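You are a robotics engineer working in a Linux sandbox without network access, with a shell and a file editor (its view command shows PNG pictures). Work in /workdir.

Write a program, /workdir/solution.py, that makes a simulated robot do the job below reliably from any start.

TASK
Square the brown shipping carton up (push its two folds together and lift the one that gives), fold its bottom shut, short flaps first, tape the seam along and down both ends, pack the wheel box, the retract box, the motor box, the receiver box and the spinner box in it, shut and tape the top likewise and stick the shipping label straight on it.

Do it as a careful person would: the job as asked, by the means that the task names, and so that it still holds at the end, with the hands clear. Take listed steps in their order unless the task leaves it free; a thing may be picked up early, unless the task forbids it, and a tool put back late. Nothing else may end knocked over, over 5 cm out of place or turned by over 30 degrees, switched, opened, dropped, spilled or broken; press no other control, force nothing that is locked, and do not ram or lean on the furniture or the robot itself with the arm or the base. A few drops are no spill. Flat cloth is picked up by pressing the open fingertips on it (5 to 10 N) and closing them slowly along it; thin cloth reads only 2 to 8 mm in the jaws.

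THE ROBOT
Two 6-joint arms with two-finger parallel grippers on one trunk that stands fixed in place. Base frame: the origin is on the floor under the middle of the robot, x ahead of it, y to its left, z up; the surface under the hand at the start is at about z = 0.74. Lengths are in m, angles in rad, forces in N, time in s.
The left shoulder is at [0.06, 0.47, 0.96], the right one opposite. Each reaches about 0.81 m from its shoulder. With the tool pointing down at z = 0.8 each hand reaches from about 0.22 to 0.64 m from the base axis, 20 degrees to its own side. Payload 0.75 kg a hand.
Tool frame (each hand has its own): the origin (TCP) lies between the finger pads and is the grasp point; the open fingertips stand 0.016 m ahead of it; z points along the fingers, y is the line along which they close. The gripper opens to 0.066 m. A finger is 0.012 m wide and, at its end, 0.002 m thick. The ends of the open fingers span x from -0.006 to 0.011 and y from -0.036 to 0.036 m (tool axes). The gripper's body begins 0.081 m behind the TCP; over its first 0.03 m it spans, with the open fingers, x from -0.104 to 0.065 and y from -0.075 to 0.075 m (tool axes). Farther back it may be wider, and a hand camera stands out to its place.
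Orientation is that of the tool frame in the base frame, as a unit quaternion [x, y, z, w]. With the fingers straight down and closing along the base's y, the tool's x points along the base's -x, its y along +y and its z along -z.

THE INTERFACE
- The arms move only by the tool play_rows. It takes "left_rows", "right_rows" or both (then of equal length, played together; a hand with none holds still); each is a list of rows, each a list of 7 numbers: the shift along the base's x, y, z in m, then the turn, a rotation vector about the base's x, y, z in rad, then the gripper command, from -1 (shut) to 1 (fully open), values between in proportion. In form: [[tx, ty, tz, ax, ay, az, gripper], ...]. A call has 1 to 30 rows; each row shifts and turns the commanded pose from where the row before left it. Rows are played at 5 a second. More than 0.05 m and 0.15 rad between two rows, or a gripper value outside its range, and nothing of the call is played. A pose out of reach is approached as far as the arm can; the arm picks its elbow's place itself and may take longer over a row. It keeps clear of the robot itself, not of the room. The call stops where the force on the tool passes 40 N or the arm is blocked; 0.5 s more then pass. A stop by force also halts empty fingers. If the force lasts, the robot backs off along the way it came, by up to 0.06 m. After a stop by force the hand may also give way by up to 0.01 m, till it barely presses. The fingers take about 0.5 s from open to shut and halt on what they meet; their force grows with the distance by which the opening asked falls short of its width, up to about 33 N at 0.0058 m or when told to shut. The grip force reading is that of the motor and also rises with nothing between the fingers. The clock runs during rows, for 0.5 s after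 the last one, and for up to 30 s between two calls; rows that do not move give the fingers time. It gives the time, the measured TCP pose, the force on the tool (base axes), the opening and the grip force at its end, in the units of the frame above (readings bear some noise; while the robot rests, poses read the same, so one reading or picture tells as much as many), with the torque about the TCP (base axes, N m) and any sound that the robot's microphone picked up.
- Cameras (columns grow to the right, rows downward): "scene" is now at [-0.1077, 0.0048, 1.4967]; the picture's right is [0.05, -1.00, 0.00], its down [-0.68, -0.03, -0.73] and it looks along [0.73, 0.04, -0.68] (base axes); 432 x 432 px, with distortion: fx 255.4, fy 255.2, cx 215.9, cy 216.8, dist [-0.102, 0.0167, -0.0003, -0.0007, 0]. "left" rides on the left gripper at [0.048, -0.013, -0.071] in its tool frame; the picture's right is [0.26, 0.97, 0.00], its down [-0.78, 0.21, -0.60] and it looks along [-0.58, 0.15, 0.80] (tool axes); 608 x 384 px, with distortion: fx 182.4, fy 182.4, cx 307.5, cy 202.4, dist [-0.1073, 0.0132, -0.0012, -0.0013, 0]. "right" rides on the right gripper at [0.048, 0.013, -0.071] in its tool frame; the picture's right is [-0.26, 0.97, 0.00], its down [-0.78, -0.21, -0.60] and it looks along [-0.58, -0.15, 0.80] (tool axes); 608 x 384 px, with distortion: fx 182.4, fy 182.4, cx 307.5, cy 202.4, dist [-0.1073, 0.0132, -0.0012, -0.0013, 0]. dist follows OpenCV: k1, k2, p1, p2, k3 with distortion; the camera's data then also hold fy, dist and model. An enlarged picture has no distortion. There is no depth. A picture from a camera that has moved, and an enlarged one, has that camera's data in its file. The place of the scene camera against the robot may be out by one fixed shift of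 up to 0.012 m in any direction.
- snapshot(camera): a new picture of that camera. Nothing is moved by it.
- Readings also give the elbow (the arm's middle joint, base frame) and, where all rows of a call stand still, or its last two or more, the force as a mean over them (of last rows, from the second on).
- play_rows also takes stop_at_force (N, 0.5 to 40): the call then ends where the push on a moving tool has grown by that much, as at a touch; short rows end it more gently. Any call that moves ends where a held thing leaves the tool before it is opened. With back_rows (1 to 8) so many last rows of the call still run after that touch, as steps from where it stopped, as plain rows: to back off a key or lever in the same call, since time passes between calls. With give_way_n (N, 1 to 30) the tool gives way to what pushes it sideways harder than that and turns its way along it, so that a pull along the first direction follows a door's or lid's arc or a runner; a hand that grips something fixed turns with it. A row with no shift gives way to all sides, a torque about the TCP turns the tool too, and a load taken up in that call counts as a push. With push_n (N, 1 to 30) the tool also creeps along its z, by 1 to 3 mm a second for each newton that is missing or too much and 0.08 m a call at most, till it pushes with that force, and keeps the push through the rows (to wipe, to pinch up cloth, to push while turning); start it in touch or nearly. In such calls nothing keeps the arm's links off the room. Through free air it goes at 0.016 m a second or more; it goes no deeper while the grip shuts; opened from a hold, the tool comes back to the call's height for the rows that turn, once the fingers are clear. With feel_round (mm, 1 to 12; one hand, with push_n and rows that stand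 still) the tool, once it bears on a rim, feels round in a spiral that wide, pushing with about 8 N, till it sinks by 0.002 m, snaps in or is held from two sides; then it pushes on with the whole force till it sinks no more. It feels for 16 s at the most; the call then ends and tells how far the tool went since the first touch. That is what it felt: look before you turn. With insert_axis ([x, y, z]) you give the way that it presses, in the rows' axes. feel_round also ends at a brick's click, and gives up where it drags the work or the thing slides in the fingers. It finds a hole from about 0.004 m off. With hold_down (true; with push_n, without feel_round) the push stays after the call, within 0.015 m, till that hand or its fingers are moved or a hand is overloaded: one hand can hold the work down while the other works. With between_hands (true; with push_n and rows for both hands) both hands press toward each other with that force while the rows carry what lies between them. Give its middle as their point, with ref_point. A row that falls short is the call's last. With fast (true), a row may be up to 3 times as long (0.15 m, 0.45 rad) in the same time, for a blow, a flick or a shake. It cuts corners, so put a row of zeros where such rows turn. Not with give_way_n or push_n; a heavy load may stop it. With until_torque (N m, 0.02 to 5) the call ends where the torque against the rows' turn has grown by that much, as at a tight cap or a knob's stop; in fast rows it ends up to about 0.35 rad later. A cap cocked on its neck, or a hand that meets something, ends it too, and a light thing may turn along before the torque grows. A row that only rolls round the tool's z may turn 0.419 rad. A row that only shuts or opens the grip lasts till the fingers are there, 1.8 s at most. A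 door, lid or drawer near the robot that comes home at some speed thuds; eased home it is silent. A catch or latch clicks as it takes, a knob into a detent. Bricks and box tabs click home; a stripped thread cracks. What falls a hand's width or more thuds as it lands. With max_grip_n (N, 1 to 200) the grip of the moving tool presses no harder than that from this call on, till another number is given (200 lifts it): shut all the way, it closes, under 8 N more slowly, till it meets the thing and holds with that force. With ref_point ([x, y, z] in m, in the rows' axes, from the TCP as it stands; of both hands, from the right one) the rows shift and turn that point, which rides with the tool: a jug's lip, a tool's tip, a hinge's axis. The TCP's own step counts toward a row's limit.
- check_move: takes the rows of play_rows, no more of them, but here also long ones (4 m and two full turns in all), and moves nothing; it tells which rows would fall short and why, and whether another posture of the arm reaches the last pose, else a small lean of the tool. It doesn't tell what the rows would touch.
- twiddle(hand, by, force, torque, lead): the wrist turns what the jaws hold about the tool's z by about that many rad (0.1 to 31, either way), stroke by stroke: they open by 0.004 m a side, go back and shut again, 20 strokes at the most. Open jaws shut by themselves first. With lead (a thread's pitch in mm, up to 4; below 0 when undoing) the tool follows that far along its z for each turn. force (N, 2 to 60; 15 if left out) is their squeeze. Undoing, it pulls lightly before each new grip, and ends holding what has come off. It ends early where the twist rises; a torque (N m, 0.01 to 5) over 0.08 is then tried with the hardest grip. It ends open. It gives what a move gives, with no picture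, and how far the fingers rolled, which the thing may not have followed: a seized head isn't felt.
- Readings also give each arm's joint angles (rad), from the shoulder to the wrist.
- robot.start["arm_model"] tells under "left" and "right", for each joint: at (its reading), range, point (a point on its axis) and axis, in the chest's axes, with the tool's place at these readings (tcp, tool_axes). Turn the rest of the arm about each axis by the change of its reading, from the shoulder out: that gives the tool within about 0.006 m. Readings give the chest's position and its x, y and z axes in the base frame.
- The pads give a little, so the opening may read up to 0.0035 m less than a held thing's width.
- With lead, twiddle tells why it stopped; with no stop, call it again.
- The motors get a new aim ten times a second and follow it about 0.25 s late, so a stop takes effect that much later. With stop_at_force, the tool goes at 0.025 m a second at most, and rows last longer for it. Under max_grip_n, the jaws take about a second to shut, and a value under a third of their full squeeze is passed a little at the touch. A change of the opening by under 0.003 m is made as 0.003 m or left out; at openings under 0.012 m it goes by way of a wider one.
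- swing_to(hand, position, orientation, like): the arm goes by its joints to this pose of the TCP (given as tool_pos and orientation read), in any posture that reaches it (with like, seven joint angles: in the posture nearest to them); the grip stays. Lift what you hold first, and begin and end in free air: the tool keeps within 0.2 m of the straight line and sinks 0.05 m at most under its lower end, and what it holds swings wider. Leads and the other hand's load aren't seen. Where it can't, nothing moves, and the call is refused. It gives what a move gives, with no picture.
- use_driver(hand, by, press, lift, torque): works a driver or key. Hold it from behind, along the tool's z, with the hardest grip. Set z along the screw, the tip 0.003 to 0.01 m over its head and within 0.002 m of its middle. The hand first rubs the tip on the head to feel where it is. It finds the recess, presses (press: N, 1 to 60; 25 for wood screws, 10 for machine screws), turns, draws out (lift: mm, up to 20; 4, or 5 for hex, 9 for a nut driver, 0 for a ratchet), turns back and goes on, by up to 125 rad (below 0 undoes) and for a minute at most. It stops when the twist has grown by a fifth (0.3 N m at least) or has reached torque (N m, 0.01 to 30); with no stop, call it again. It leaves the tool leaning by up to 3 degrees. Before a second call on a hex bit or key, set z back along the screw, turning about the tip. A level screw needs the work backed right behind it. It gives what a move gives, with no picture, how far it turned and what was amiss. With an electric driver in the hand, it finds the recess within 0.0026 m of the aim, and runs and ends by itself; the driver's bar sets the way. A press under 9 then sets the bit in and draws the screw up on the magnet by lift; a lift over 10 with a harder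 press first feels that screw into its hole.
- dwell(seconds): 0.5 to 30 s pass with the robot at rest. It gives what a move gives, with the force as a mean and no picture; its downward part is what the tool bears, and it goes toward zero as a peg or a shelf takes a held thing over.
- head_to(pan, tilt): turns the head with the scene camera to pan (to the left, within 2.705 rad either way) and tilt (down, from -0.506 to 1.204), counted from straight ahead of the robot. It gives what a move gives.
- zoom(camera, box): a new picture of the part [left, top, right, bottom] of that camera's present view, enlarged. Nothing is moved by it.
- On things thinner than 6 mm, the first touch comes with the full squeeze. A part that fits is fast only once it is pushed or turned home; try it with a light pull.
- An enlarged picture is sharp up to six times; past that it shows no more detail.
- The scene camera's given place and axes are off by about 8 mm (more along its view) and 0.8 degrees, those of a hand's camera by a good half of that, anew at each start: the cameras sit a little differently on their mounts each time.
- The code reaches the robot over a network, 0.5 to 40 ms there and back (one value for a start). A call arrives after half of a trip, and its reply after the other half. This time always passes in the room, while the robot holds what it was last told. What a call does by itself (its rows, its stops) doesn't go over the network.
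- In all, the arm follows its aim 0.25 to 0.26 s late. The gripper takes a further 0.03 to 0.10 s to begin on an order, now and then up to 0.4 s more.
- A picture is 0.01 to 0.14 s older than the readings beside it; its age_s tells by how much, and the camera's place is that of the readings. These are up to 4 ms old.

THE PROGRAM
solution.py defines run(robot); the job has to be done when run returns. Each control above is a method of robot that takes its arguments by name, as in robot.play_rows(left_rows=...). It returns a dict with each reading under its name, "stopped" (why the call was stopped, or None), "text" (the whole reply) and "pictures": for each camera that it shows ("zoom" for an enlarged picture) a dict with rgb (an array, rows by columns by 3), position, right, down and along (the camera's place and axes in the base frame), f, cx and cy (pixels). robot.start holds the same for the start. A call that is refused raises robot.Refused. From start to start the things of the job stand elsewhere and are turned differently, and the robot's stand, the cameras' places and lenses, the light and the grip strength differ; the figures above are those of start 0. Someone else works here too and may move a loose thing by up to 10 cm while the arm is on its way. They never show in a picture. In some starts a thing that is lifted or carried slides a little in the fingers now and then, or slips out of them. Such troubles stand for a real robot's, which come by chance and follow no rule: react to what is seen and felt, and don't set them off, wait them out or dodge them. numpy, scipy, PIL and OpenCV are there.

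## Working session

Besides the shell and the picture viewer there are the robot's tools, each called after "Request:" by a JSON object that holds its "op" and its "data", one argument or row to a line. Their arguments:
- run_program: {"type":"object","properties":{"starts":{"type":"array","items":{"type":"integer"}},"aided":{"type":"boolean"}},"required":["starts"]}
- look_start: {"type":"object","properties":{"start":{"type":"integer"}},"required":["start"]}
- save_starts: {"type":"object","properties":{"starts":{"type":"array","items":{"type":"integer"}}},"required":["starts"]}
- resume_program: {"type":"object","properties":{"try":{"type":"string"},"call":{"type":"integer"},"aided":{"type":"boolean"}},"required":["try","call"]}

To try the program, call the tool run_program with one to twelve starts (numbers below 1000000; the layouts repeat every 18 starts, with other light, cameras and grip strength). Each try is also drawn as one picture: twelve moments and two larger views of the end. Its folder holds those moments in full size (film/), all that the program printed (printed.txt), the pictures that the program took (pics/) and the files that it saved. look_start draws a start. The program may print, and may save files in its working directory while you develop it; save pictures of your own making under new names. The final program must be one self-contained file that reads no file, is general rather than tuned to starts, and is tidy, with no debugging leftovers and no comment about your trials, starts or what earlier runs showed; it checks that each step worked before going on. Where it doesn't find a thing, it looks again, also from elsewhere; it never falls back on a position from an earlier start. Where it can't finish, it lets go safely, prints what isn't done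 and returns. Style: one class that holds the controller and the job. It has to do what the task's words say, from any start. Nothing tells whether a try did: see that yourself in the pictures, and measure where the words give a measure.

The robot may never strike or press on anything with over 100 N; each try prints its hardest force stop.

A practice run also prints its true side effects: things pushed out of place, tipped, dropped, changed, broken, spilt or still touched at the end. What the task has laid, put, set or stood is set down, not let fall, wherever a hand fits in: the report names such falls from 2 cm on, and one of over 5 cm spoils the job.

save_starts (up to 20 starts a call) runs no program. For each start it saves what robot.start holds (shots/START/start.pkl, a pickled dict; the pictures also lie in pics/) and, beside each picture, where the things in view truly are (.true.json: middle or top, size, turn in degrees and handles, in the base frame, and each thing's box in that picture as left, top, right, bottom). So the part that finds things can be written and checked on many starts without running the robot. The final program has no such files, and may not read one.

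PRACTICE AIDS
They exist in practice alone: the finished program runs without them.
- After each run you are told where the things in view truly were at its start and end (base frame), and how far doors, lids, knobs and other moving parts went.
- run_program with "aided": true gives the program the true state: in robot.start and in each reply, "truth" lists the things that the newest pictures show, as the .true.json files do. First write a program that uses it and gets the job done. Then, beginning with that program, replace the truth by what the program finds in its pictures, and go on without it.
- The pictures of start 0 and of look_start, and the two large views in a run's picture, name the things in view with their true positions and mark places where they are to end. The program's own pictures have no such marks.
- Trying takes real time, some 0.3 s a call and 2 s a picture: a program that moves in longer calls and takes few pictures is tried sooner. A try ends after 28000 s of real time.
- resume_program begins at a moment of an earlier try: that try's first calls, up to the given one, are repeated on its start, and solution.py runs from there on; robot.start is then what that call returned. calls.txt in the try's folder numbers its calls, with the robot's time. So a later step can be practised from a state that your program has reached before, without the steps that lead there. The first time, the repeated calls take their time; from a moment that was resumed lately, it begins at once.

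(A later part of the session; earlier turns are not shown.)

```bash
cd /workdir; cat src/f_tape.py src/g_pack.py src/h_label.py src/y_job.py src/z_run.py
```

```text
    # Tape

    def find_gun(self, cameras):
        """Pose of the tape gun as it lies on the table."""
        def pose_of(x):
            return compose(flat_pose(*x, TABLE + 0.029), (-ROLL, np.eye(3)))

        for camera in cameras:
            wide = self.look(camera)
            for x, y in self.patches(wide, 'tape', TABLE + 0.04, 0.003, 0.04):
                view = self.look(camera, vec(x, y, TABLE), 0.5)
                found, quality = self.locate(gun_layers(), [view], pose_of, [vec(x, y, a) for a in range(0, 360, 45)], vec(0.02, 0.02, 20))
                if quality > 0.5:
                    return pose_of(found)
        raise RuntimeError('the tape gun is not found')

    def take_gun(self):
        self.jaws['left'] = 0.7
        lay = self.find_gun(['scene', 'left'])
        for _ in range(4):
            self.travel(left=shifted(compose(lay, GUN_GRASP), Z * 0.1))
            last, lay = lay, self.find_gun(['left', 'scene'])
            if np.linalg.norm(lay[0] - last[0]) > 0.02:
                continue
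            pose = compose(lay, GUN_GRASP)
            self.glide(left=shifted(pose, Z * 0.045))
            self.settle('left')
            self.glide(0.015, left=pose)
            self.settle('left')
            self.grip(5, left=-1)
            self.relax('left')
            if 0.014 < self.gap('left') < 0.03:
                self.gun, self.gun_place = invert(GUN_GRASP), lay
                self.glide(left=self.gun_path())
                return
            self.grip(left=0.7)
            self.rise(0.9, 'left')
        raise RuntimeError('the tape gun cannot be taken')

    def gun_path(self):
        """From the table till the gun hangs: the handle rises first, so that its weight does not twist it."""
        return [compose(self.gun_place, compose((vec(-back, 0, rise), turn(Y, angle)), GUN_GRASP))
                for angle, back, rise in ((20, 0.01, 0.012), (40, 0.05, 0.025), (60, 0.13, 0.045), (70, 0.22, 0.12))]

    def return_gun(self):
        pose = compose(self.gun_place, GUN_GRASP)
        self.relax('left')
        self.travel(left=self.gun_path()[-1])
        self.glide(left=self.gun_path()[::-1] + [shifted(pose, Z * 0.012)])
        self.gun = None
        self.glide(0.01, left=pose)
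        self.settle('left', within=0.003, tries=2)
        self.grip(left=0.7)
        self.relax('left')
        self.glide(left=[shifted(pose, Z * 0.03), shifted(pose, Z * 0.15)])
        self.park('left')

    def feel_gun(self):
        """Show the gun to the scene camera to see how it sits in the fingers."""
        def pose_of(x):
            return compose(self.gun, (pad + x[:3] - spin(x[3:]) @ pad, spin(x[3:])))

        self.travel(left=self.roller(0.08, 0.93 - self.top(), 48, 0.2))
        self.settle('left', within=0.004)
        hand, pad = self.pose('left'), invert(self.gun)[0]
        view = self.look('scene', placed(compose(hand, self.gun), ROLL), 0.45)
        x, quality = self.locate(gun_layers(), [view], lambda x: compose(hand, pose_of(x)), [np.zeros(6)],
                                 vec(0.006, 0.0005, 0.005, 0.005, 0.12, 0.005))
        if quality < 0.4 or not 0.014 < self.gap('left') < 0.03:
            raise RuntimeError('the tape gun is not in the hand')
        self.gun = pose_of(x)

    def roller(self, along, rise, slope, aside=0.0):
        """The left hand's pose for the roller along the seam and over the top, the handle at a slope to the seam."""
        c, d, W = self.axes()
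        handle = d * cos(slope) + Z * sin(slope)
        return compose((c + d * along + W * aside + Z * (self.top() + rise), frame(W, x=-handle)), invert(self.gun))

    def side_hold(self, rise):
        c, d, W = self.axes()
        way = heading(self.place[2] - 115)
        return tip_at(c - d * 0.02 - W * 0.065 + Z * (self.top() + rise), leaning(way * 35, x=-way), 0.003)

    def roll(self, *marks):
        """Lead the roller through marks of place along and up (mm), slope, and push along and up; tell where it is."""
        c, d, W = self.axes()
        for along, rise, slope, onward, upward in marks:
            self.glide(0.01, {'left': d * onward + Z * upward}, left=self.roller(along / 1000, rise / 1000, slope))
        at = placed(self.pose('left'), self.gun[0])
        return (at - c) @ d * 1000, (at[2] - self.top()) * 1000

    def stick_tape(self):
        """Press the tape's end on the near wall, harder and harder till it is heard to take."""
        way_in = [self.roller(*mark) for mark in ((-0.1, 0.02, 85, 0.19), (-0.17, 0, 95, 0.12), (-0.16, -0.025, 104), (-0.15, -0.044, 111))]
        self.glide(left=way_in)
        self.settle('left', tries=2)
        self.heard = ''
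        for force in (3, 4.5, 6):
            self.roll((-136, -44, 112, force, 0))
            if 'rip' in self.heard:
                return
        self.glide(left=way_in[::-1])
        self.feel_gun()

    def tape_seam(self):
        """Tape the held flaps: up the near wall, along the seam and down the far wall."""
        self.take_gun()
        self.feel_gun()
        self.heard = ''
        self.insist(self.stick_tape, lambda: 'rip' in self.heard, 'the tape does not stick')
        self.roll((-136, -30, 112, 4, 1), (-136, -10, 112, 4, 1), (-135, 4, 112, 3.5, 1))
        for rise in (21, 27, 34):
            if self.roll((-128, rise, 111, 3, 1), (-115, rise, 109, 1, 0), (-110, 12, 107, 0, -6))[0] > -122:
                break
        else:
            raise RuntimeError('the roller does not get over the near edge')
        self.relax('right')
        self.glide(right=self.seam_hold(0.03))
        self.jaws['right'] = -1
        self.glide(right=[self.side_hold(0.03), self.side_hold(0.008)])
        self.settle('right')
        self.glide(0.01, {'right': -Z * 10}, right=self.side_hold(0))
        self.roll((-50, 12, 90, 1, -7), (30, 12, 75, 1, -7), (100, 12, 55, 1, -7), (125, 12, 48, 0, -5))
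        for out in (142, 148, 155):
            if self.roll((out, 2, 42, 1, -2), (out, -18, 34, 0, 0))[1] < 0:
                break
        if self.roll((136, -20, 30, -3, 0), (136, -30, 29, -3, 0), (136, -40, 29, -3, 0), (136, -50, 29, -3, 0))[1] > -25:
            raise RuntimeError('the roller does not get down the far wall')
        self.heard = ''
        for slope in range(35, 80, 5):
            if 'snap' not in self.heard:
                self.roll((137, -50, slope, -3, 0))
        if 'snap' not in self.heard:
            raise RuntimeError('the tape is not cut')
        self.roll((170, -45, 55, 0, 0))
        self.glide(left=[self.roller(0.17, 0.03, 65), self.roller(0.12, 0.03, 75, 0.17)])
        self.rise(self.top() + 0.06, 'right')
        self.park('right')
        self.return_gun()
        self.survey(flaps=15)

    def taped(self):
        """Whether the long flaps lie shut with tape over the whole seam."""
        c, d, W = self.axes()
        view = self.look('scene', self.middle(), 0.45)
        seam = np.array([c + d * along + W * aside + Z * self.top() for along in np.linspace(-0.11, 0.11, 23) for aside in (-0.005, 0.005)])
        return self.upper[::2].min() > 80 and np.mean(sample(likeness(view, 'tape'), project(view, seam)) > 0) > 0.9

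    def seal(self):
        def hold_and_tape():
            self.hold_long_flaps()
            self.tape_seam()

        self.insist(hold_and_tape, self.taped, 'the seam is not taped')

    # The boxes

    def fit_box(self, name, view, guesses, spread):
        """Place, turn and height of a box's middle."""
        return self.locate(box_layers(name), [view], lambda x: flat_pose(*x), guesses, spread)

    def find_box(self, name):
        """Look for a box on the table, from more and more sides."""
        level, area = TABLE + BOXES[name][2] / 2, BOXES[name][:2].prod()
        for camera, outlook in (('scene', None), ('right', None), ('right', 4), ('right', 0), ('scene', 0)):
            if outlook is not None:
                self.travel(right=forward('right', OUTLOOKS[outlook]))
            found = [(None, 0)]
            for x, y in self.patches(self.look(camera), name, level, 0.4 * area, 4 * area):
                if np.linalg.norm(vec(x, y) - shoulder('right')[:2]) < 0.79:
                    view = self.look(camera, vec(x, y, level), 0.2)
                    guesses = [vec(x, y, yaw, level) for yaw in range(0, 180, 30)]
                    found.append(self.fit_box(name, view, guesses, vec(0.015, 0.015, 12, 0.0001)))
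            place, quality = max(found, key=lambda pair: pair[1])
            if quality > 0.6:
                return place
        raise RuntimeError(f'the {name} box is not found')

    def box_grasp(self, name, place):
        """The box's pose, x towards the shoulder, and the hand's pose on it, leaning as much as the reach asks for."""
        size, behind = BOXES[name], STOWAGE[name][1]
        home = bearing(shoulder('right')[:2] - place[:2])
        box = flat_pose(*place[:2], home + wrap(place[2] - home, 90 if size[0] < 0.058 else 180), place[3])
        for lean in range(STOWAGE[name][3][1] - 4, 29):
            hand = compose(box, (vec(behind, 0, max(0.024, size[2] - 0.012) - size[2] / 2), leaning(X * lean, x=X)))
            if stretch('right', hand) < 0.56:
                break
        return box, hand

    def draw_box(self, name, place):
        """Draw a box that is out of reach nearer, with the fingertips on the near part of its top."""
        box = flat_pose(*place[:3], TABLE + BOXES[name][2])
        way = unit((shoulder('right') - box[0]) * vec(1, 1, 0))
        spot = placed(box, np.sign(way @ box[1]) * (BOXES[name] / 2 - 0.5 * BOXES[name][2] - 0.003))
        lean = np.degrees(np.arcsin(np.clip((np.linalg.norm((shoulder('right') - spot)[:2]) - 0.575) / 0.216, 0.1, sin(36))))

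        def tip(shift):
            return tip_at(spot + shift, leaning(way * lean, x=way), 0.009)

        self.jaws['right'] = -1
        self.travel(right=tip(Z * 0.07))
        self.glide(0.015, right=tip(Z * 0.008))
        self.settle('right', within=0.003, tries=2)
        self.glide(0.01, {'right': -Z * 4}, right=tip(Z * 0))
        self.glide(0.008, {'right': way * 2 - Z * 4}, right=tip(way * 0.07))
        self.rise(0.9, 'right')
        self.park('right')

    def take_box(self, name):
        """Pick a box up; returns its pose in the hand."""
        for _ in range(7):
            place = self.find_box(name)
            box, hand = self.box_grasp(name, place)
            if stretch('right', hand) > 0.574:
                self.draw_box(name, place)
                continue
            self.jaws['right'] = 1
            self.travel(right=shifted(hand, Z * 0.11))
            for rise in (0.06, 0.036):
                self.glide(right=shifted(hand, Z * rise))
                self.settle('right', within=0.0015)
                seen, quality = self.fit_box(name, self.look('right'), [place], vec(0.008, 0.008, 6, 0.002))
                if quality < 0.55 or np.linalg.norm((seen - place)[:2]) > 0.018:
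                    break
                place, (box, hand) = seen, self.box_grasp(name, seen)
            else:
                self.glide(0.01, right=shifted(hand, Z * 0.032))
                self.settle('right', within=0.0012)
                self.glide(0.01, right=hand)
                self.settle('right', within=0.003, tries=2)
                if np.linalg.norm(self.miss('right')[:3]) < 0.007:
                    self.grip(4, right=-1)
                    if -0.006 < self.gap('right') - BOXES[name][1] < 0.004:
                        held = compose(invert(self.pose('right')), box)
                        self.rise(0.87, 'right')
                        return held[0] * vec(1, 0, 1), compose(invert(hand), box)[1]
                    self.grip(right=1)
            self.rise(0.87, 'right')
            self.park('right')
        raise RuntimeError(f'the {name} box cannot be taken')

    def feel_box(self, name, held):
        """How the box sits in the fingers, as the hand camera sees it."""
        def pose_of(x):
            return compose((vec(x[0], 0, x[1]), turn(Y, x[2])), held)

        hand = self.pose('right')
        x, quality = self.locate(box_layers(name), [self.look('right')], lambda x: compose(hand, pose_of(x)),
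                                 [np.zeros(3)], vec(0.005, 0.003, 5))
        return pose_of(x) if quality > 0.5 else held

    def stow_box(self, name, held):
        """Lower the held box into the carton, slide it to its place and let go."""
        def hand(along, lean, level):
            c, d, W = self.axes()
            R = leaning(-d * lean, x=-d)
            corners = placed((np.zeros(3), R @ held[1]), CUBE * BOXES[name])
            return c + d * along + Z * (level - corners[:, 2].min()) - R @ held[0], R

        under, _, sinking, set_down = STOWAGE[name]
        level = self.packed.get(under, TABLE + 2 * BOARD + 0.001)
        rim = self.middle()[2] + TALL + BOARD + FLAP
        self.glide(right=(self.target('right')[0] * vec(0.9, 1, 0) + vec(0.006, 0, rim + 0.06), self.target('right')[1]))
        self.hover(lambda: {'right': hand(0.0, 28, rim + 0.025)})
        self.settle('right', within=0.003)
        held = self.feel_box(name, held)
        self.glide(right=[hand(0.0, 28, rim), hand(*sinking, rim - 0.075)])
        self.settle('right')
        self.glide(0.015, right=hand(*sinking, level + 0.02))
        self.settle('right')
        self.glide(0.008, right=[hand(*sinking, level + 0.005), hand(*set_down, level + 0.004), hand(*set_down, level - 0.003)])
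        if self.miss('right')[2] > 0.018:
            raise RuntimeError(f'the {name} box does not go into the carton')
        self.grip(right=1)
        self.relax('right')
        self.packed[name] = level + BOXES[name][2]
        self.glide(right=[hand(*set_down, level + 0.03), hand(*sinking, max(level + 0.04, rim - 0.075)), hand(0.0, 28, rim + 0.025)])
        self.park('right')

    # The label

    def fit_label(self, views, guesses, spread):
        return self.locate([(CUBE[None] * LABEL, ['label'])], views, lambda x: flat_pose(*x), guesses, spread)

    def find_label(self):
        """The label's pose on its feeder, x away from the robot."""
        area = LABEL[:2].prod()
        for camera in ('scene', 'left'):
            found = [(None, 0)]
            for x, y in self.patches(self.look(camera), 'label', LABEL_LEVEL, 0.4 * area, 1.8 * area):
                view = self.look(camera, vec(x, y, LABEL_LEVEL), 0.22)
                guesses = [vec(x, y, yaw, LABEL_LEVEL) for yaw in range(0, 180, 30)]
                found.append(self.fit_label([view], guesses, vec(0.015, 0.015, 12, 0.0001)))
            place, quality = max(found, key=lambda pair: pair[1])
            if quality > 0.6:
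                return flat_pose(*place[:2], wrap(place[2], 180), place[3])
        raise RuntimeError('the label is not found')

    def take_label(self):
        """Pinch the end of the label that stands out from the feeder and draw it off."""
        def hand(back, rise=0.0):
            p, R = compose(lay, LABEL_GRASP)
            return tip_at(p + R @ Z * TIP - R @ Z * back + Z * rise, turn(R @ X, 12) @ R)

        lay = self.find_label()
        self.jaws['left'] = -0.2
        self.travel(left=hand(0.045, 0.12))
        self.glide(left=hand(0.045))
        self.settle('left')
        self.glide(0.01, left=hand(0))
        self.settle('left')
        self.grip(5, left=-1)
        self.glide(0.01, left=[shifted(hand(0), -lay[1] @ X * back + Z * rise) for back, rise in ((0.1, 0.005), (0.11, 0.04))])
        self.rise(1.0, 'left')

    def label_pose(self, grasp, arc, slope, rise=0.0, back=0.0):
        """The left hand's pose for the label, taut and `arc` degrees up from its far edge's place on the left flap."""
        c, d, W = self.axes()
        free = LABEL[0] - 0.015
        spot = c + d * (LABEL[0] / 2 - free * cos(arc) - back) + W * 0.043 + Z * (self.top() + free * sin(arc) + rise)
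        return compose((spot, turn(Z, self.place[2]) @ turn(Y, slope)), shifted(grasp, X * (free - LABEL[0] / 2)))

    def feel_label(self):
        """The hand's pose on the label, as the scene camera sees it."""
        def pose_of(x):
            pinch = placed(LABEL_GRASP, Z * TIP)
            return compose(invert(LABEL_GRASP), (pinch + vec(*x[:2], 0) - turn(Z, x[2]) @ pinch, turn(Z, x[2])))

        def draw(x):
            return [project(view, placed(compose(hand, pose_of(x)), label_solids(x[3])))]

        hand = self.pose('left')
        view = self.look('scene', placed(hand, Z * 0.05), 0.22)
        likes, guess, spread = [likeness(view, 'label')], vec(0, 0, 0, 16), vec(0.003, 0.003, 4, 3)
        x, quality = fit(draw, overlay(draw, guess, spread, likes)[0], guess, spread, [view], likes, (10, 6, 3))
        if quality < 0.3:
            raise RuntimeError('the label is not in the hand')
        return invert(pose_of(x))

    def stick_label(self):
        """Lay the label on the carton, far edge first, let go of it and press it down."""
        def tips(along, rise):
            c, d, W = self.axes()
            return tip_at(c + d * along + W * 0.043 + Z * (self.top() + rise), leaning(-d * 10, x=d), 0.003)

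        self.take_label()
        self.hover(lambda: {'left': self.label_pose(LABEL_GRASP, 33, 22, 0.03)})
        self.settle('left')
        grasp = self.feel_label()
        self.glide(0.006, left=self.label_pose(grasp, 33, 22, 0.015))
        self.settle('left', within=0.0015)
        self.glide(0.006, left=[self.label_pose(grasp, *stage) for stage in ((33, 22), (22, 32), (11, 42, 0, -0.002))])
        self.grip(left=-0.6)
        self.glide(0.005, left=[self.label_pose(grasp, 11, 42, -0.004, back) for back in (0.02, 0.045)])
        self.rise(self.top() + 0.1, 'left')
        self.park('left')
        self.survey()
        self.travel(left=tips(0.04, 0.05))
        for along in (0.042, 0, -0.042):
            self.glide(0.015, left=tips(along, 0.012))
            self.glide(0.008, {'left': -Z * 7}, left=[tips(along, 0)] * 3)
            self.glide(0.015, left=tips(along, 0.02))
        self.rise(self.top() + 0.1, 'left')
        self.park('left')
        self.survey()
        c, d, W = self.axes()
        guess = np.r_[(c + W * 0.043)[:2], self.place[2], self.top()]
        place, quality = self.fit_label([self.look('scene', self.middle(), 0.35)], [guess], vec(0.01, 0.01, 6, 0.0001))
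        if quality < 0.6 or abs(place[2] - self.place[2]) > 6:
            raise RuntimeError('the label does not lie flat and straight')

    # The job

    def bring_to_tape_place(self):
        self.insist(lambda: self.carry(TAPE_PLACE), lambda: self.near(*TAPE_PLACE, 0.015), 'the carton is not where it is taped')

    def shut_bottom(self):
        self.fold_short_flaps()
        self.bring_to_tape_place()
        self.crease_long_flaps()

    def pack(self):
        self.bring_to_tape_place()
        self.flare_long_flaps()
        for name in BOXES:
            self.stow_box(name, self.take_box(name))

    def let_go(self):
        if self.gun:
            self.rise(1.1, 'left')
            self.return_gun()
        self.grip(left=1, right=1)
        self.rise(1.06, *HANDS)

    def work(self):
        job = [('calibrating', self.calibrate), ('squaring the carton up', self.square_up), ('folding the bottom', self.shut_bottom),
               ('taping the bottom', self.seal), ('turning the carton over', self.turn_over), ('packing the boxes', self.pack),
               ('folding the top', self.fold_top), ('taping the top', self.seal), ('sticking the label on', self.stick_label)]
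        for i, (_, step) in enumerate(job):
            try:
                step()
            except (RuntimeError, self.robot.Refused) as trouble:
                print(f'Stopped: {trouble}. Not done: {", ".join(name for name, _ in job[i:])}.')
                try:
                    self.let_go()
                except (RuntimeError, self.robot.Refused) as trouble:
                    print(f'The hands are not clear: {trouble}.')
                return
        print('The carton is packed, taped and labelled.')


def run(robot):
    Packer(robot).work()
```

```bash
cd /workdir; cat dev/mk.sh dev/dv.py dev/full.py dev/g.py dev/pr.sh dev/ed.py; tail -8 dev/m8.py; tail -5 solution.py
```

```text
#!/bin/bash
# usage: mk.sh main.py [state]   builds the dev solution and dry-runs it
cd /workdir; cat src/[a-y]_*.py dev/dv.py dev/g.py "$1" > solution.py; python3 dev/dry.py $2

import os, pickle, traceback, time
from PIL import Image
np.set_printoptions(precision=3, suppress=True, linewidth=200)
DRY='dry' in os.getcwd()
def variant(): return int(os.getcwd().split('start')[-1].split('_')[0].split('/')[0])//18
def I(v,k=1): return ','.join(f'{x*k:.0f}' for x in v)
def _drawn(view,drawing):
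    o=(np.clip(view['rgb'],0,1)*255).astype(np.uint8).copy()
    for s in drawing: cv2.polylines(o,[cv2.convexHull((np.clip(s,-1e4,1e4)*16).astype(np.int32))],True,(0,255,0),1,cv2.LINE_AA,4)
    return o
_fit=fit; _K=[0]; LASTQ=[1]
def fit(draw,x,guess,spread,views,likes,reaches):
    if DRY: return guess.copy(),1.0
    x,q=_fit(draw,x,guess,spread,views,likes,reaches); _K[0]+=1; LASTQ[0]=q
    ims=[_drawn(v,d) for v,d in list(zip(views,draw(x)))[:3]]
    Image.fromarray(np.hstack([cv2.resize(m,(m.shape[1]*384//m.shape[0],384)) for m in ims])).save(f'fit{_K[0]:03d}.jpg',quality=90)
    return x,q
if DRY: overlay=lambda draw,guess,spread,likes:(guess.copy(),1)
class Dev(Packer):
    def __init__(s,robot,state=None,n=0):
        s.n=n; s.log=[]; s.v={}; s.last=robot.start; s.T={}; s.verbose=False; s.tracing=''
        Packer.__init__(s,robot)
        if state:
            if '_start' not in state: state=state.replace('/','_start%s/'%('5' if DRY else os.getcwd().split('start')[-1].split('_')[0]))
            d=pickle.load(open('/workdir/runs/'+state+'.state','rb')); now=s.now; s.__dict__.update(d); s.now=s.now if DRY else now
    def call(s,name,**k):
        r=Packer.call(s,name,**k); s.heard+='rip snap' if DRY else ''; s.n+=1; s.last=r
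        if r.get('truth'): s.T.update({t['name'].replace('brown shipping carton ',''):dict(t,n=s.n) for t in r['truth']})
        if name=='play_rows': s.log.append((s.n,dict(s.aim),dict(s.goal),{k:v for k,v in r.items() if k not in('pictures','text','truth')}))
        ex=[l for l in r['text'].split('\n') if not l.startswith(('stops so far','clock','left_','right_','chest','head pan','left joints allow','right joints allow','picture','zoom','camera')) and 'times; it has' not in l and l.strip() not in ('','taken')]
        if ex and name not in('zoom','snapshot'): print(f'  <{s.n} {name}>',' / '.join(ex).replace('out of reach, approached as far as the arm can','OOR')[:200])
        if s.tracing and name=='play_rows':
            s.show('',[h for h in HANDS if h+'_rows' in k])
            if s.tracing!='-': s.flaps(only=s.tracing,snap=True)
        return r
    def save(s,name):
        d={k:v for k,v in s.__dict__.items() if k not in('robot','log','last','tracing','verbose')}; d['now']={k:v for k,v in s.now.items() if k!='pictures'}
        pickle.dump(d,open(name+'.state','wb')); print('SAVED',name,s.n,'t',round(s.now['clock']))
    def show(s,tag='',hands=HANDS):
        o=f'[{s.n}] {tag}'
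        for h in hands:
            m=s.miss(h); o+=f' | {h[0]} p {I(s.pose(h)[0],1e3)} e {I(m[:3],1e3)} r {I(np.degrees(m[3:]))}'+(f' T {I(s.trim[h],1e3)}' if abs(s.trim[h]).max()>0.03 else '')+f' g {s.gap(h)*1e3:.0f}'
        print(o)
    def peek(s,P,size,name,cam='scene'):
        v=s.look(cam,P,size)
        if not DRY: Image.fromarray((np.clip(v['rgb'],0,1)*255).astype(np.uint8)).save(name+'.png'); pickle.dump(dict(v,hsv=None,truth=s.last.get('truth')),open(name+'.pkl','wb'))
        return v
    def true_carton(s):
        ok=lambda k:k in s.T and s.T[k]['n']>=s.n-2
        for a,b in(('front wall','back wall'),('left wall','right wall')):
            if ok(a) and ok(b): return f" true {I((vec(*s.T[a]['centre'])+s.T[b]['centre'])/2,1e3)} yaw {s.T.get('inside',{}).get('yaw',0)+180:.0f}"
        return f" in {I(s.T['inside']['top'],1e3)} yaw {s.T['inside']['yaw']+180:.0f}" if ok('inside') else ''
    def flaps(s,tag='',snap=False,only='flap'):
        if snap: s.look('scene')
        o='   '+str(tag)+':'
        for k,t in sorted(s.T.items()):
            if 'now' in t and (only in k or k=='left wall') and abs(t['now'])>2: o+=' '+''.join(w[0] if w!='back' else 'k' for w in k.split())+f"={t['now']:.0f}"
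        print(o+s.true_carton())
    def survey(s,cameras=CAMERAS,**k):
        try: return Packer.survey(s,cameras,**k)
        finally: s.flaps(f'[{s.n}] f{_K[0]} see{len(cameras)} q{LASTQ[0]:.2f} {I(s.place*vec(1e3,1e3,1,1))} u {I(s.upper)}')
    def balance(s,v): return v if DRY else Packer.balance(s,v)
    def adjust(s,v):
        q=Packer.adjust(s,v); print('calib',round(q,2),I(s.place*vec(1e3,1e3,1,1)),'|',' | '.join(I(s.bias[h],1e3) for h in HANDS),'|',I(s.slip['scene'],1e3),s.true_carton()); return q
    def roll(s,*marks):
        for m in marks:
            r=Packer.roll(s,m)
            if s.verbose: gunline(s,I(m),True)
        return r
    def thing(s,name,tag=''):
        t=s.T.get(name); print('   ',tag,name,{k:v for k,v in t.items() if k in('centre','top','yaw','tilt')} if t else None); return t
def run(robot):
    S=[]
    try: main(robot,S)
    except Exception: print(('DRY ' if DRY else '')+traceback.format_exc()[-(900 if DRY else 500):])
    if S and not DRY: pickle.dump(S[0].log,open('log2.pkl','wb'))
    print(' '*3000)
STEPS=['calibrate','slide_flat','pop_open','stand_up','twist_square','fold_short_flaps','carry','crease_long_flaps','hold_long_flaps','tape_seam','turn_over','flare_long_flaps','stow_box','fold_top','stick_label']
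def wrapstep(name):
    f=getattr(Dev,name)
    def g(s,*a,**k):
        r=f(s,*a,**k); s.v['k']=s.v.get('k',0)+1
        if name=='stow_box': boxline(s,a[0],'stowed')
        if name=='stick_label': labline(s,'end')
        if name in('tape_seam','stick_label'): s.peek(s.middle(),0.4,f'{name}{s.v["k"]}')
        s.save(f'{s.v["k"]:02d}{name.split("_")[0]}'); return r
    setattr(Dev,name,g)
for _n in STEPS: wrapstep(_n)
def job(s,first=0,last=9):
    for step in [s.calibrate,s.square_up,s.shut_bottom,s.seal,s.turn_over,s.pack,s.fold_top,s.seal,s.stick_label][first:last]: step()
    print('ALL DONE')
if DRY:
    Dev.span=lambda s:(0.41 if s.jaws['left']<0 and s.target('right')[0][2]<0.82 else 0.39); _i=Dev.insist
    Dev.insist=lambda s,a,d,f:a(); Dev.taped=lambda s:True
    _tw=Dev.pop_open
def truegun(s,snap=True):
    """Gun frame from the truth."""
    if snap: s.look('scene')
    t=s.T.get('red tape gun'); G=compose(s.pose('left'),s.gun)
    if DRY or not t or t['n']<s.n-1: return G
    def res(v):
        R=spin(v)@G[1]; hx=np.hypot(*R[:2,0])
        return np.r_[(R@vec(-0.094,-0.017,0)-vec(*t['handles'][0])+t['centre'])/0.0004,(np.degrees(np.arccos(R[2,2]))-t['tilt'])/0.3,wrap(bearing(R[:,0])-t['yaw'])/0.3*min(1,hx*2)]
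    R=spin(least_squares(res,np.zeros(3)).x)@G[1]; return vec(*t['centre'])+R@vec(0.1415,-0.0505,0),R
def gunline(s,tag='',snap=False):
    G=truegun(s,snap); c,d,W=s.axes(); p=G[0]-c; h=-G[1][:,0]; e=G[0]-compose(s.pose('left'),s.gun)[0]
    print(f"[{s.n}] {tag} | s {p@d*1e3:.0f} w {p@W*1e3:.0f} z {(p[2]-s.top())*1e3:.0f} phi {np.degrees(np.arctan2(h[2],h@d)):.0f} tau {-np.degrees(np.arcsin(G[1][2,2])):.1f} yaw {np.degrees(np.arcsin(G[1][:,2]@d)):.1f} err {I([e@d,e@W,e[2]],1e3)} g {s.gap('left')*1e3:.0f}")
if DRY:
    Dev.find_gun=lambda s,c:(vec(0.595,0.28,0.769),np.eye(3)); _g=Dev.gap; Dev.gap=lambda s,h:0.022 if s.jaws[h]<-0.9 else _g(s,h)
def runno(): return 0 if DRY else int(os.getcwd().split('/')[-1][:3])
if DRY: FRICTION=FRICTION*0
#!/bin/bash
# usage: pr.sh run skip starts...   prints the logs from the line after the first match of skip
r=$1; k=$2; shift 2
for i in "$@"; do echo "== $i"; grep -v '^ *$' /workdir/runs/${r}_start$i/printed.txt | sed -n "/$k/,\$p" | tail -n +2 | grep -v '^ *[~^]*$\|^  File\|^    [a-z]' | cut -c1-${W:-170}; done
def sub(f,a,b,n=1):
    p='/workdir/src/'+f+'.py'; s=open(p).read()
    assert s.count(a)>=1,(f,a[:60]); assert n==0 or s.count(a)==n,(f,s.count(a),a[:60])
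    open(p,'w').write(s.replace(a,b))
def cut(f,a,b,new):
    p='/workdir/src/'+f+'.py'; s=open(p).read(); i=s.index(a); j=s.index(b,i+1) if b else len(s)
    open(p,'w').write(s[:i]+new+s[j:])
    for step in [s.calibrate,s.square_up,s.shut_bottom,s.seal,s.turn_over,s.pack,s.fold_top,s.seal,s.stick_label][first:last]: step()
    print('ALL DONE')
if DRY:
    Dev.span=lambda s:(0.41 if s.jaws['left']<0 and s.target('right')[0][2]<0.82 else 0.39); _i=Dev.insist
    Dev.insist=lambda s,a,d,f:a(); Dev.taped=lambda s:True
    _tw=Dev.pop_open
def main(robot,S):
    s=Dev(robot); S.append(s); job(s)
            try: f()
            except RuntimeError: pass
            print('q',LASTQ[0]); gunline(s,'felt',True)
        s.feel_gun=fg
        s.tape_seam(); s.peek(s.middle(),0.4,'end')
```

Request:
{"op": "resume_program", "data": {
  "try": "074_start0",
  "call": 105,
  "aided": true
}}

```text
start 0: the program ran to its end; ended at 162 s after 23 calls; force stops 0; side effects: spares carton back bottom is still touched; spares carton right bottom is still touched; spares carton front bottom is still touched; picture: runs/075_start0/film.png
truly, at the start (base frame, m): wheel box middle [0.574, -0.255, 0.755], turned 174.0 degrees; brown shipping carton inside top [0.382, 0.096, 0.828], turned -59.0 degrees; retract box middle [0.674, -0.387, 0.756], turned 120.0 degrees; motor box middle [0.35, -0.248, 0.76], turned -6.0 degrees; receiver box middle [0.406, -0.356, 0.752], turned 38.0 degrees; spinner box middle [0.512, -0.379, 0.761], turned -54.0 degrees; shipping label middle [0.515, 0.472, 0.815], turned -88.0 degrees; brown shipping carton left wall middle [0.402, 0.149, 0.749], turned to 2.0 degrees (shut 90.0, open 0.0); brown shipping carton left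 bottom flap middle [0.325, 0.102, 0.749], turned to 0.0 degrees (shut 90.0, open 0.0); brown shipping carton left top flap middle [0.479, 0.195, 0.749], turned to 0.0 degrees (shut 90.0, open 0.0); brown shipping carton front bottom flap middle [0.339, 0.07, 0.742], turned to 0.0 degrees (shut 90.0, open 0.0); brown shipping carton front top flap middle [0.501, 0.167, 0.742], turned to 0.0 degrees (shut 90.0, open 0.0); red tape gun middle [0.454, 0.33, 0.769], turned 0.0 degrees; brown shipping carton back bottom flap middle [0.427, -0.076, 0.752], turned to 0.0 degrees (shut 90.0, open 0.0); brown shipping carton back wall middle [0.507, -0.027, 0.752], turned to 178.0 degrees (shut 90.0, open 0.0); brown shipping carton back top flap middle [0.588, 0.021, 0.752], turned to 0.0 degrees (shut 90.0, open 0.0)
truly, at the end (base frame, m): brown shipping carton middle [0.28, 0.01, 0.874], turned -43.0 degrees; wheel box middle [0.571, -0.257, 0.755], turned 175.0 degrees; brown shipping carton inside top [0.34, 0.074, 0.917], turned -43.0 degrees; retract box middle [0.674, -0.387, 0.756], turned 120.0 degrees; motor box middle [0.348, -0.248, 0.76], turned -5.0 degrees; receiver box middle [0.406, -0.356, 0.752], turned 38.0 degrees; spinner box middle [0.512, -0.379, 0.761], turned -54.0 degrees; shipping label middle [0.515, 0.472, 0.815], turned -88.0 degrees; brown shipping carton right bottom flap middle [0.456, -0.085, 0.959], turned to 23.5 degrees (shut 90.0, open 0.0); brown shipping carton right wall middle [0.448, -0.103, 0.873], turned to 21.6 degrees (shut 90.0, open 0.0); brown shipping carton back wall middle [0.441, -0.049, 0.873], turned to 158.4 degrees (shut 90.0, open 0.0); brown shipping carton back bottom flap middle [0.464, -0.025, 0.953], turned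 to -45.7 degrees (shut 90.0, open 0.0); brown shipping carton left wall middle [0.274, 0.064, 0.874], turned to 21.6 degrees (shut 90.0, open 0.0); brown shipping carton left bottom flap middle [0.276, 0.068, 0.964], turned to -4.2 degrees (shut 90.0, open 0.0); brown shipping carton front bottom flap middle [0.285, 0.014, 0.968], turned to 5.9 degrees (shut 90.0, open 0.0); brown shipping carton right top flap middle [0.447, -0.103, 0.784], turned to 1.0 degrees (shut 90.0, open 0.0)
truly, parts that move: brown shipping carton left wall turns from 90 (shut) to 0 (open) degrees: 2 at the start, 2 to 94.3 on the way, 21.6 at the end; brown shipping carton left bottom flap turns from 90 (shut) to 0 (open) degrees: 0 at the start, -4.2 to 1.4 on the way, -4.2 at the end; brown shipping carton left top flap turns from 90 (shut) to 0 (open) degrees: 0 at the start, -1.4 to 0 on the way, -1.3 at the end; brown shipping carton front bottom flap turns from 90 (shut) to 0 (open) degrees: 0 at the start, -3.4 to 5.9 on the way, 5.9 at the end; brown shipping carton front top flap turns from 90 (shut) to 0 (open) degrees: 0 at the start, 0 to 2.3 on the way, 1.5 at the end; brown shipping carton back bottom flap turns from 90 (shut) to 0 (open) degrees: 0 at the start, -45.7 to 0 on the way, -45.7 at the end; brown shipping carton back wall turns from 90 (shut) to 0 (open) degrees: 178 at the start, 85.7 to 178 on the way, 158.4 at the end; brown shipping carton back top flap turns from 90 (shut) to 0 (open) degrees: 0 at the start, -2.5 to 0.6 on the way, 0.6 at the end
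```

Request:
{"op": "resume_program", "data": {
  "try": "074_start3",
  "call": 168,
  "aided": true
}}

```text
start 3: the program ran to its end; ended at 303 s after 93 calls; force stops 0; side effects: none; picture: runs/076_start3/film.png
truly, at the start (base frame, m): wheel box middle [0.436, -0.371, 0.755], turned 79.0 degrees; brown shipping carton inside top [0.442, 0.102, 0.828], turned -103.0 degrees; retract box middle [0.56, -0.344, 0.756], turned -180.0 degrees; motor box middle [0.45, -0.261, 0.76], turned 44.0 degrees; receiver box middle [0.652, -0.152, 0.752], turned -111.0 degrees; spinner box middle [0.663, -0.257, 0.761], turned -126.0 degrees; shipping label middle [0.563, 0.472, 0.815], turned -92.0 degrees; brown shipping carton back bottom flap middle [0.356, -0.052, 0.752], turned to 0.0 degrees (shut 90.0, open 0.0); brown shipping carton back wall middle [0.447, -0.073, 0.752], turned to 178.0 degrees (shut 90.0, open 0.0); brown shipping carton left bottom flap middle [0.406, 0.147, 0.749], turned to 0.0 degrees (shut 90.0, open 0.0); brown shipping carton front bottom flap middle [0.394, 0.113, 0.742], turned to 0.0 degrees (shut 90.0, open 0.0); brown shipping carton back top flap middle [0.539, -0.094, 0.752], turned to 0.0 degrees (shut 90.0, open 0.0); brown shipping carton left wall middle [0.493, 0.126, 0.749], turned to 2.0 degrees (shut 90.0, open 0.0); brown shipping carton left top flap middle [0.581, 0.106, 0.749], turned to 0.0 degrees (shut 90.0, open 0.0); red tape gun middle [0.53, 0.314, 0.769], turned 2.0 degrees; brown shipping carton front top flap middle [0.577, 0.071, 0.742], turned to 0.0 degrees (shut 90.0, open 0.0)
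truly, at the end (base frame, m): brown shipping carton middle [0.306, 0.129, 0.876], turned -139.0 degrees; wheel box middle [0.436, -0.371, 0.755], turned 79.0 degrees; brown shipping carton inside top [0.363, 0.064, 0.921], turned -139.0 degrees; retract box middle [0.56, -0.344, 0.756], turned -180.0 degrees; motor box middle [0.449, -0.261, 0.76], turned 43.0 degrees; receiver box middle [0.652, -0.152, 0.752], turned -111.0 degrees; spinner box middle [0.663, -0.257, 0.761], turned -126.0 degrees; shipping label middle [0.563, 0.472, 0.815], turned -92.0 degrees; brown shipping carton front bottom flap middle [0.335, 0.096, 0.927], turned to 90.0 degrees (shut 90.0, open 0.0); brown shipping carton left bottom flap middle [0.425, 0.116, 0.921], turned to 92.9 degrees (shut 90.0, open 0.0); brown shipping carton left wall middle [0.457, 0.145, 0.876], turned to 91.5 degrees (shut 90.0, open 0.0); brown shipping carton front top flap middle [0.307, 0.128, 0.783], turned to 1.4 degrees (shut 90.0, open 0.0); red tape gun middle [0.531, 0.32, 0.769], turned 4.0 degrees; brown shipping carton back bottom flap middle [0.395, 0.034, 0.927], turned to 90.4 degrees (shut 90.0, open 0.0); brown shipping carton left top flap middle [0.457, 0.146, 0.787], turned to -1.2 degrees (shut 90.0, open 0.0); brown shipping carton right bottom flap middle [0.305, 0.014, 0.921], turned to 92.9 degrees (shut 90.0, open 0.0)
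truly, parts that move: brown shipping carton back bottom flap turns from 90 (shut) to 0 (open) degrees: 0 at the start, -14.9 to 90.4 on the way, 90.4 at the end; brown shipping carton back wall turns from 90 (shut) to 0 (open) degrees: 178 at the start, 84.2 to 178 on the way, 88.5 at the end; brown shipping carton left bottom flap turns from 90 (shut) to 0 (open) degrees: 0 at the start, -0.6 to 172 on the way, 92.9 at the end; brown shipping carton front bottom flap turns from 90 (shut) to 0 (open) degrees: 0 at the start, -3.4 to 90.4 on the way, 90 at the end; brown shipping carton back top flap turns from 90 (shut) to 0 (open) degrees: 0 at the start, -1.1 to 2.3 on the way, 0.2 at the end; brown shipping carton left wall turns from 90 (shut) to 0 (open) degrees: 2 at the start, 2 to 95.8 on the way, 91.5 at the end; brown shipping carton left top flap turns from 90 (shut) to 0 (open) degrees: 0 at the start, -1.8 to 0 on the way, -1.2 at the end; brown shipping carton front top flap turns from 90 (shut) to 0 (open) degrees: 0 at the start, 0 to 2.9 on the way, 1.4 at the end
```

Request:
{"op": "resume_program", "data": {
  "try": "074_start8",
  "call": 168,
  "aided": true
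}}

```text
start 8: the program ran to its end; ended at 301 s after 92 calls; force stops 0; side effects: none; picture: runs/077_start8/film.png
truly, at the start (base frame, m): wheel box middle [0.393, -0.329, 0.755], turned 15.0 degrees; brown shipping carton inside top [0.389, 0.078, 0.828], turned -99.0 degrees; retract box middle [0.613, -0.299, 0.756], turned 174.0 degrees; motor box middle [0.297, -0.268, 0.76], turned -97.0 degrees; receiver box middle [0.302, -0.389, 0.752], turned 87.0 degrees; spinner box middle [0.411, -0.425, 0.761], turned 113.0 degrees; shipping label middle [0.503, 0.481, 0.815], turned -91.0 degrees; brown shipping carton right wall middle [0.402, -0.131, 0.745], turned to 2.0 degrees (shut 90.0, open 0.0); brown shipping carton back wall middle [0.408, -0.096, 0.752], turned to 178.0 degrees (shut 90.0, open 0.0); brown shipping carton right bottom flap middle [0.314, -0.117, 0.745], turned to -0.0 degrees (shut 90.0, open 0.0); brown shipping carton back top flap middle [0.501, -0.11, 0.752], turned to 0.0 degrees (shut 90.0, open 0.0); brown shipping carton left bottom flap middle [0.35, 0.12, 0.749], turned to 0.0 degrees (shut 90.0, open 0.0); brown shipping carton front bottom flap middle [0.341, 0.086, 0.742], turned to 0.0 degrees (shut 90.0, open 0.0); brown shipping carton back bottom flap middle [0.315, -0.082, 0.752], turned to 0.0 degrees (shut 90.0, open 0.0); brown shipping carton left wall middle [0.439, 0.106, 0.749], turned to 2.0 degrees (shut 90.0, open 0.0); brown shipping carton left top flap middle [0.528, 0.093, 0.749], turned to 0.0 degrees (shut 90.0, open 0.0)
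truly, at the end (base frame, m): brown shipping carton middle [0.315, 0.116, 0.876], turned -141.0 degrees; wheel box middle [0.393, -0.329, 0.755], turned 15.0 degrees; brown shipping carton inside top [0.37, 0.049, 0.921], turned -141.0 degrees; retract box middle [0.613, -0.299, 0.756], turned 174.0 degrees; motor box middle [0.297, -0.268, 0.76], turned -97.0 degrees; receiver box middle [0.302, -0.389, 0.752], turned 87.0 degrees; spinner box middle [0.411, -0.425, 0.761], turned 113.0 degrees; shipping label middle [0.503, 0.481, 0.815], turned -91.0 degrees; red tape gun middle [0.428, 0.326, 0.769], turned 1.0 degrees; brown shipping carton front bottom flap middle [0.342, 0.083, 0.927], turned to 90.1 degrees (shut 90.0, open 0.0); brown shipping carton left bottom flap middle [0.434, 0.099, 0.921], turned to 92.8 degrees (shut 90.0, open 0.0); brown shipping carton left wall middle [0.467, 0.127, 0.876], turned to 91.8 degrees (shut 90.0, open 0.0); label feeder middle [0.529, 0.481, 0.777], turned -91.0 degrees; brown shipping carton front top flap middle [0.316, 0.115, 0.783], turned to 1.3 degrees (shut 90.0, open 0.0); brown shipping carton back bottom flap middle [0.401, 0.018, 0.927], turned to 90.3 degrees (shut 90.0, open 0.0); brown shipping carton left top flap middle [0.467, 0.128, 0.787], turned to -1.2 degrees (shut 90.0, open 0.0)
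truly, parts that move: brown shipping carton right wall turns from 90 (shut) to 0 (open) degrees: 2 at the start, 2 to 96 on the way, 91.8 at the end; brown shipping carton back wall turns from 90 (shut) to 0 (open) degrees: 178 at the start, 84 to 178 on the way, 88.2 at the end; brown shipping carton right bottom flap turns from 90 (shut) to 0 (open) degrees: -0 at the start, -3.4 to 172 on the way, 93.1 at the end; brown shipping carton back top flap turns from 90 (shut) to 0 (open) degrees: 0 at the start, -1.9 to 3 on the way, 1.4 at the end; brown shipping carton left bottom flap turns from 90 (shut) to 0 (open) degrees: 0 at the start, -1.3 to 172 on the way, 92.8 at the end; brown shipping carton front bottom flap turns from 90 (shut) to 0 (open) degrees: 0 at the start, -3.5 to 90.3 on the way, 90.1 at the end; brown shipping carton back bottom flap turns from 90 (shut) to 0 (open) degrees: 0 at the start, -16.2 to 90.4 on the way, 90.3 at the end; brown shipping carton left wall turns from 90 (shut) to 0 (open) degrees: 2 at the start, 2 to 96 on the way, 91.8 at the end
```

```bash
cd /workdir; for r in 075_start0 076_start3 077_start8; do echo == $r; grep -v '^ *$' runs/$r/printed.txt | grep -v 'see1' | cut -c1-170; done
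```

```text
== 075_start0
   [120] f2 see3 q0.68 376,10,90,83 u -3,3,0,1: kbf=-7 lw=81 true 376,3,876 yaw 90
   : kbf=-7 lw=81 true 376,3,876 yaw 90
-1.5
Traceback (most recent call last):
  File "solution.py", line 1536, in run
    try: main(robot,S)
         ~~~~^^^^^^^^^
  File "solution.py", line 1562, in main
    s.fold_short_flaps()
    ~~~~~~~~~~~~~~~~~~^^
  File "solution.py", line 890, in fold_short_flaps
    raise RuntimeError('the short flaps do not fold in')
RuntimeError: the short flaps do not fold in
== 076_start3
[186] taken | s 180 w 112 z -51 phi 99 tau -11.0 yaw 49.6 err -15,18,-4 g 22
[189] shown | s 77 w 184 z 4 phi 47 tau 4.9 yaw -5.8 err -1,-15,2 g 22
in gun axes -1,2,-15 -1,7,0
q 0.6105263157894737
[193] felt | s 75 w 185 z 3 phi 47 tau 5.1 yaw -5.1 err 5,5,4 g 22
  <197 play_rows> heard: rip
[198] -136,-44,112,3,0 | s -138 w 3 z -45 phi 111 tau -0.3 yaw -0.3 err -5,2,3 g 22
[200] -136,-30,112,4,1 | s -137 w 2 z -27 phi 110 tau 0.9 yaw -1.4 err -9,-0,-0 g 22
[202] -136,-10,112,4,1 | s -137 w 0 z -7 phi 110 tau 0.9 yaw -1.4 err -9,-1,1 g 22
  <203 play_rows> heard: rip
[204] -135,4,112,4,1 | s -112 w -6 z 13 phi 113 tau 0.3 yaw -1.3 err -8,-1,1 g 22
[206] -128,21,111,3,1 | s -111 w -8 z 36 phi 111 tau 1.1 yaw -0.6 err -9,-2,0 g 22
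[208] -115,21,109,1,0 | s -115 w -5 z 19 phi 108 tau 1.0 yaw -1.8 err -6,0,2 g 22
[210] -110,12,107,0,-6 | s -116 w 1 z 10 phi 107 tau 0.8 yaw -1.5 err -0,-0,5 g 22
  <217 play_rows> heard: rip, rip
[218] -50,12,90,1,-7 | s -39 w 5 z 10 phi 92 tau -0.7 yaw -2.2 err 3,2,4 g 22
  <219 play_rows> heard: rip, rip
[220] 30,12,75,1,-7 | s 39 w 8 z 10 phi 76 tau -1.0 yaw -2.9 err 4,2,4 g 22
  <221 play_rows> heard: rip, rip
[222] 100,12,55,1,-7 | s 102 w 9 z 10 phi 54 tau -2.0 yaw -2.7 err 2,3,4 g 22
[224] 125,12,48,0,-5 | s 131 w 10 z 3 phi 48 tau -2.1 yaw -1.4 err 5,3,2 g 22
[226] 142,2,42,1,-2 | s 155 w 9 z -6 phi 43 tau -1.9 yaw -2.3 err 5,4,1 g 22
[228] 142,-18,34,0,0 | s 143 w 7 z -16 phi 33 tau -1.9 yaw -1.7 err 6,3,1 g 22
  <229 play_rows> heard: rip
[230] 136,-20,30,-3,0 | s 135 w 10 z -24 phi 31 tau -3.0 yaw -1.4 err 10,3,-5 g 22
[232] 136,-30,29,-3,0 | s 137 w 5 z -35 phi 31 tau -2.0 yaw -1.9 err 12,0,-7 g 22
  <233 play_rows> heard: rip
[234] 136,-40,29,-3,0 | s 136 w 8 z -45 phi 30 tau -2.9 yaw -2.0 err 12,2,-7 g 22
[236] 136,-50,29,-3,0 | s 137 w 9 z -55 phi 31 tau -3.0 yaw -1.7 err 12,2,-8 g 22
[238] 137,-50,35,-3,0 | s 135 w 8 z -57 phi 35 tau -3.0 yaw -1.9 err 11,1,-5 g 22
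[240] 137,-50,40,-3,0 | s 135 w 9 z -57 phi 41 tau -2.9 yaw -1.9 err 12,1,-4 g 22
[242] 137,-50,45,-3,0 | s 135 w 10 z -57 phi 46 tau -3.1 yaw -2.1 err 13,2,-4 g 22
  <243 play_rows> heard: snap
[244] 137,-50,50,-3,0 | s 136 w 10 z -56 phi 51 tau -2.1 yaw -1.5 err 12,1,-2 g 22
[246] 170,-45,55,0,0 | s 176 w 7 z -49 phi 57 tau -1.1 yaw -2.8 err 13,0,-1 g 22
   [260] f4 see3 q0.92 372,61,41,91 u 90,85,91,82: kbf=90 fbf=90 lbf=93 lw=92 rbf=93 in 363,64,921 yaw 41
== 077_start8
[183] taken | s 96 w 214 z -44 phi 99 tau -11.0 yaw 48.7 err -24,18,-5 g 22
[185] shown | s 79 w 172 z 4 phi 48 tau 5.9 yaw -4.6 err 1,-30,2 g 22
in gun axes -2,-0,-30 0,8,-1
q 0.5025380710659898
[189] felt | s 78 w 174 z 3 phi 47 tau 5.0 yaw -5.2 err 6,9,6 g 22
[194] -136,-44,112,3,0 | s -140 w 6 z -39 phi 110 tau 0.5 yaw -2.4 err -8,6,10 g 22
  <195 play_rows> heard: rip
[196] -136,-44,112,4,0 | s -141 w 5 z -44 phi 108 tau 0.8 yaw -3.2 err -16,3,6 g 23
  <197 play_rows> heard: rip
[198] -136,-30,112,4,1 | s -139 w 1 z -32 phi 108 tau 1.0 yaw -0.8 err -16,-2,6 g 23
[200] -136,-10,112,4,1 | s -138 w 1 z -2 phi 108 tau 1.8 yaw -1.5 err -15,0,5 g 23
  <201 play_rows> heard: rip
[202] -135,4,112,4,1 | s -110 w -2 z 18 phi 112 tau 1.2 yaw -2.5 err -7,0,8 g 22
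[204] -128,21,111,3,1 | s -106 w -4 z 33 phi 111 tau 1.2 yaw -1.6 err -6,-1,9 g 22
[206] -115,21,109,1,0 | s -109 w -2 z 26 phi 108 tau 1.9 yaw -2.7 err -5,2,9 g 22
[208] -110,12,107,0,-6 | s -117 w 4 z 10 phi 105 tau 1.5 yaw -2.9 err -1,-0,12 g 22
[217] -50,12,90,1,-7 | s -38 w 8 z 10 phi 90 tau -0.1 yaw -3.8 err 2,1,13 g 22
  <218 play_rows> heard: snap, rip, rip
[219] 30,12,75,1,-7 | s 41 w 14 z 10 phi 75 tau -0.9 yaw -2.8 err 1,1,11 g 22
  <220 play_rows> heard: rip, rip
[221] 100,12,55,1,-7 | s 111 w 9 z 10 phi 55 tau -1.0 yaw -3.1 err 4,1,9 g 22
[223] 125,12,48,0,-5 | s 138 w 10 z 4 phi 49 tau -1.9 yaw -2.6 err 6,1,8 g 22
[225] 142,2,42,1,-2 | s 160 w 9 z -2 phi 43 tau -1.9 yaw -4.1 err 6,2,8 g 22
[227] 142,-18,34,0,0 | s 150 w 7 z -13 phi 34 tau -2.0 yaw -3.2 err 9,2,5 g 22
[229] 136,-20,30,-3,0 | s 132 w 8 z -18 phi 30 tau -4.0 yaw -3.0 err 11,0,1 g 22
[231] 136,-30,29,-3,0 | s 132 w 8 z -29 phi 29 tau -4.0 yaw -2.9 err 11,1,2 g 22
[233] 136,-40,29,-3,0 | s 132 w 8 z -38 phi 29 tau -4.0 yaw -2.9 err 11,1,1 g 22
[235] 136,-50,29,-3,0 | s 133 w 7 z -49 phi 29 tau -3.0 yaw -2.6 err 12,-1,-0 g 22
[237] 137,-50,35,-3,0 | s 132 w 9 z -53 phi 34 tau -2.9 yaw -2.5 err 12,-0,1 g 22
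[239] 137,-50,40,-3,0 | s 133 w 11 z -54 phi 40 tau -3.0 yaw -2.4 err 13,1,1 g 22
[241] 137,-50,45,-3,0 | s 132 w 11 z -53 phi 45 tau -3.1 yaw -3.0 err 13,1,2 g 22
  <242 play_rows> heard: snap
[243] 137,-50,50,-3,0 | s 134 w 11 z -53 phi 50 tau -2.0 yaw -3.0 err 14,-1,4 g 22
[245] 170,-45,55,0,0 | s 180 w 10 z -45 phi 56 tau -0.9 yaw -3.8 err 12,0,6 g 22
   [259] f4 see3 q0.90 376,52,39,91 u 95,101,96,92: kbf=90 fbf=90 lbf=93 lw=92 rbf=93 in 370,49,921 yaw 39
```

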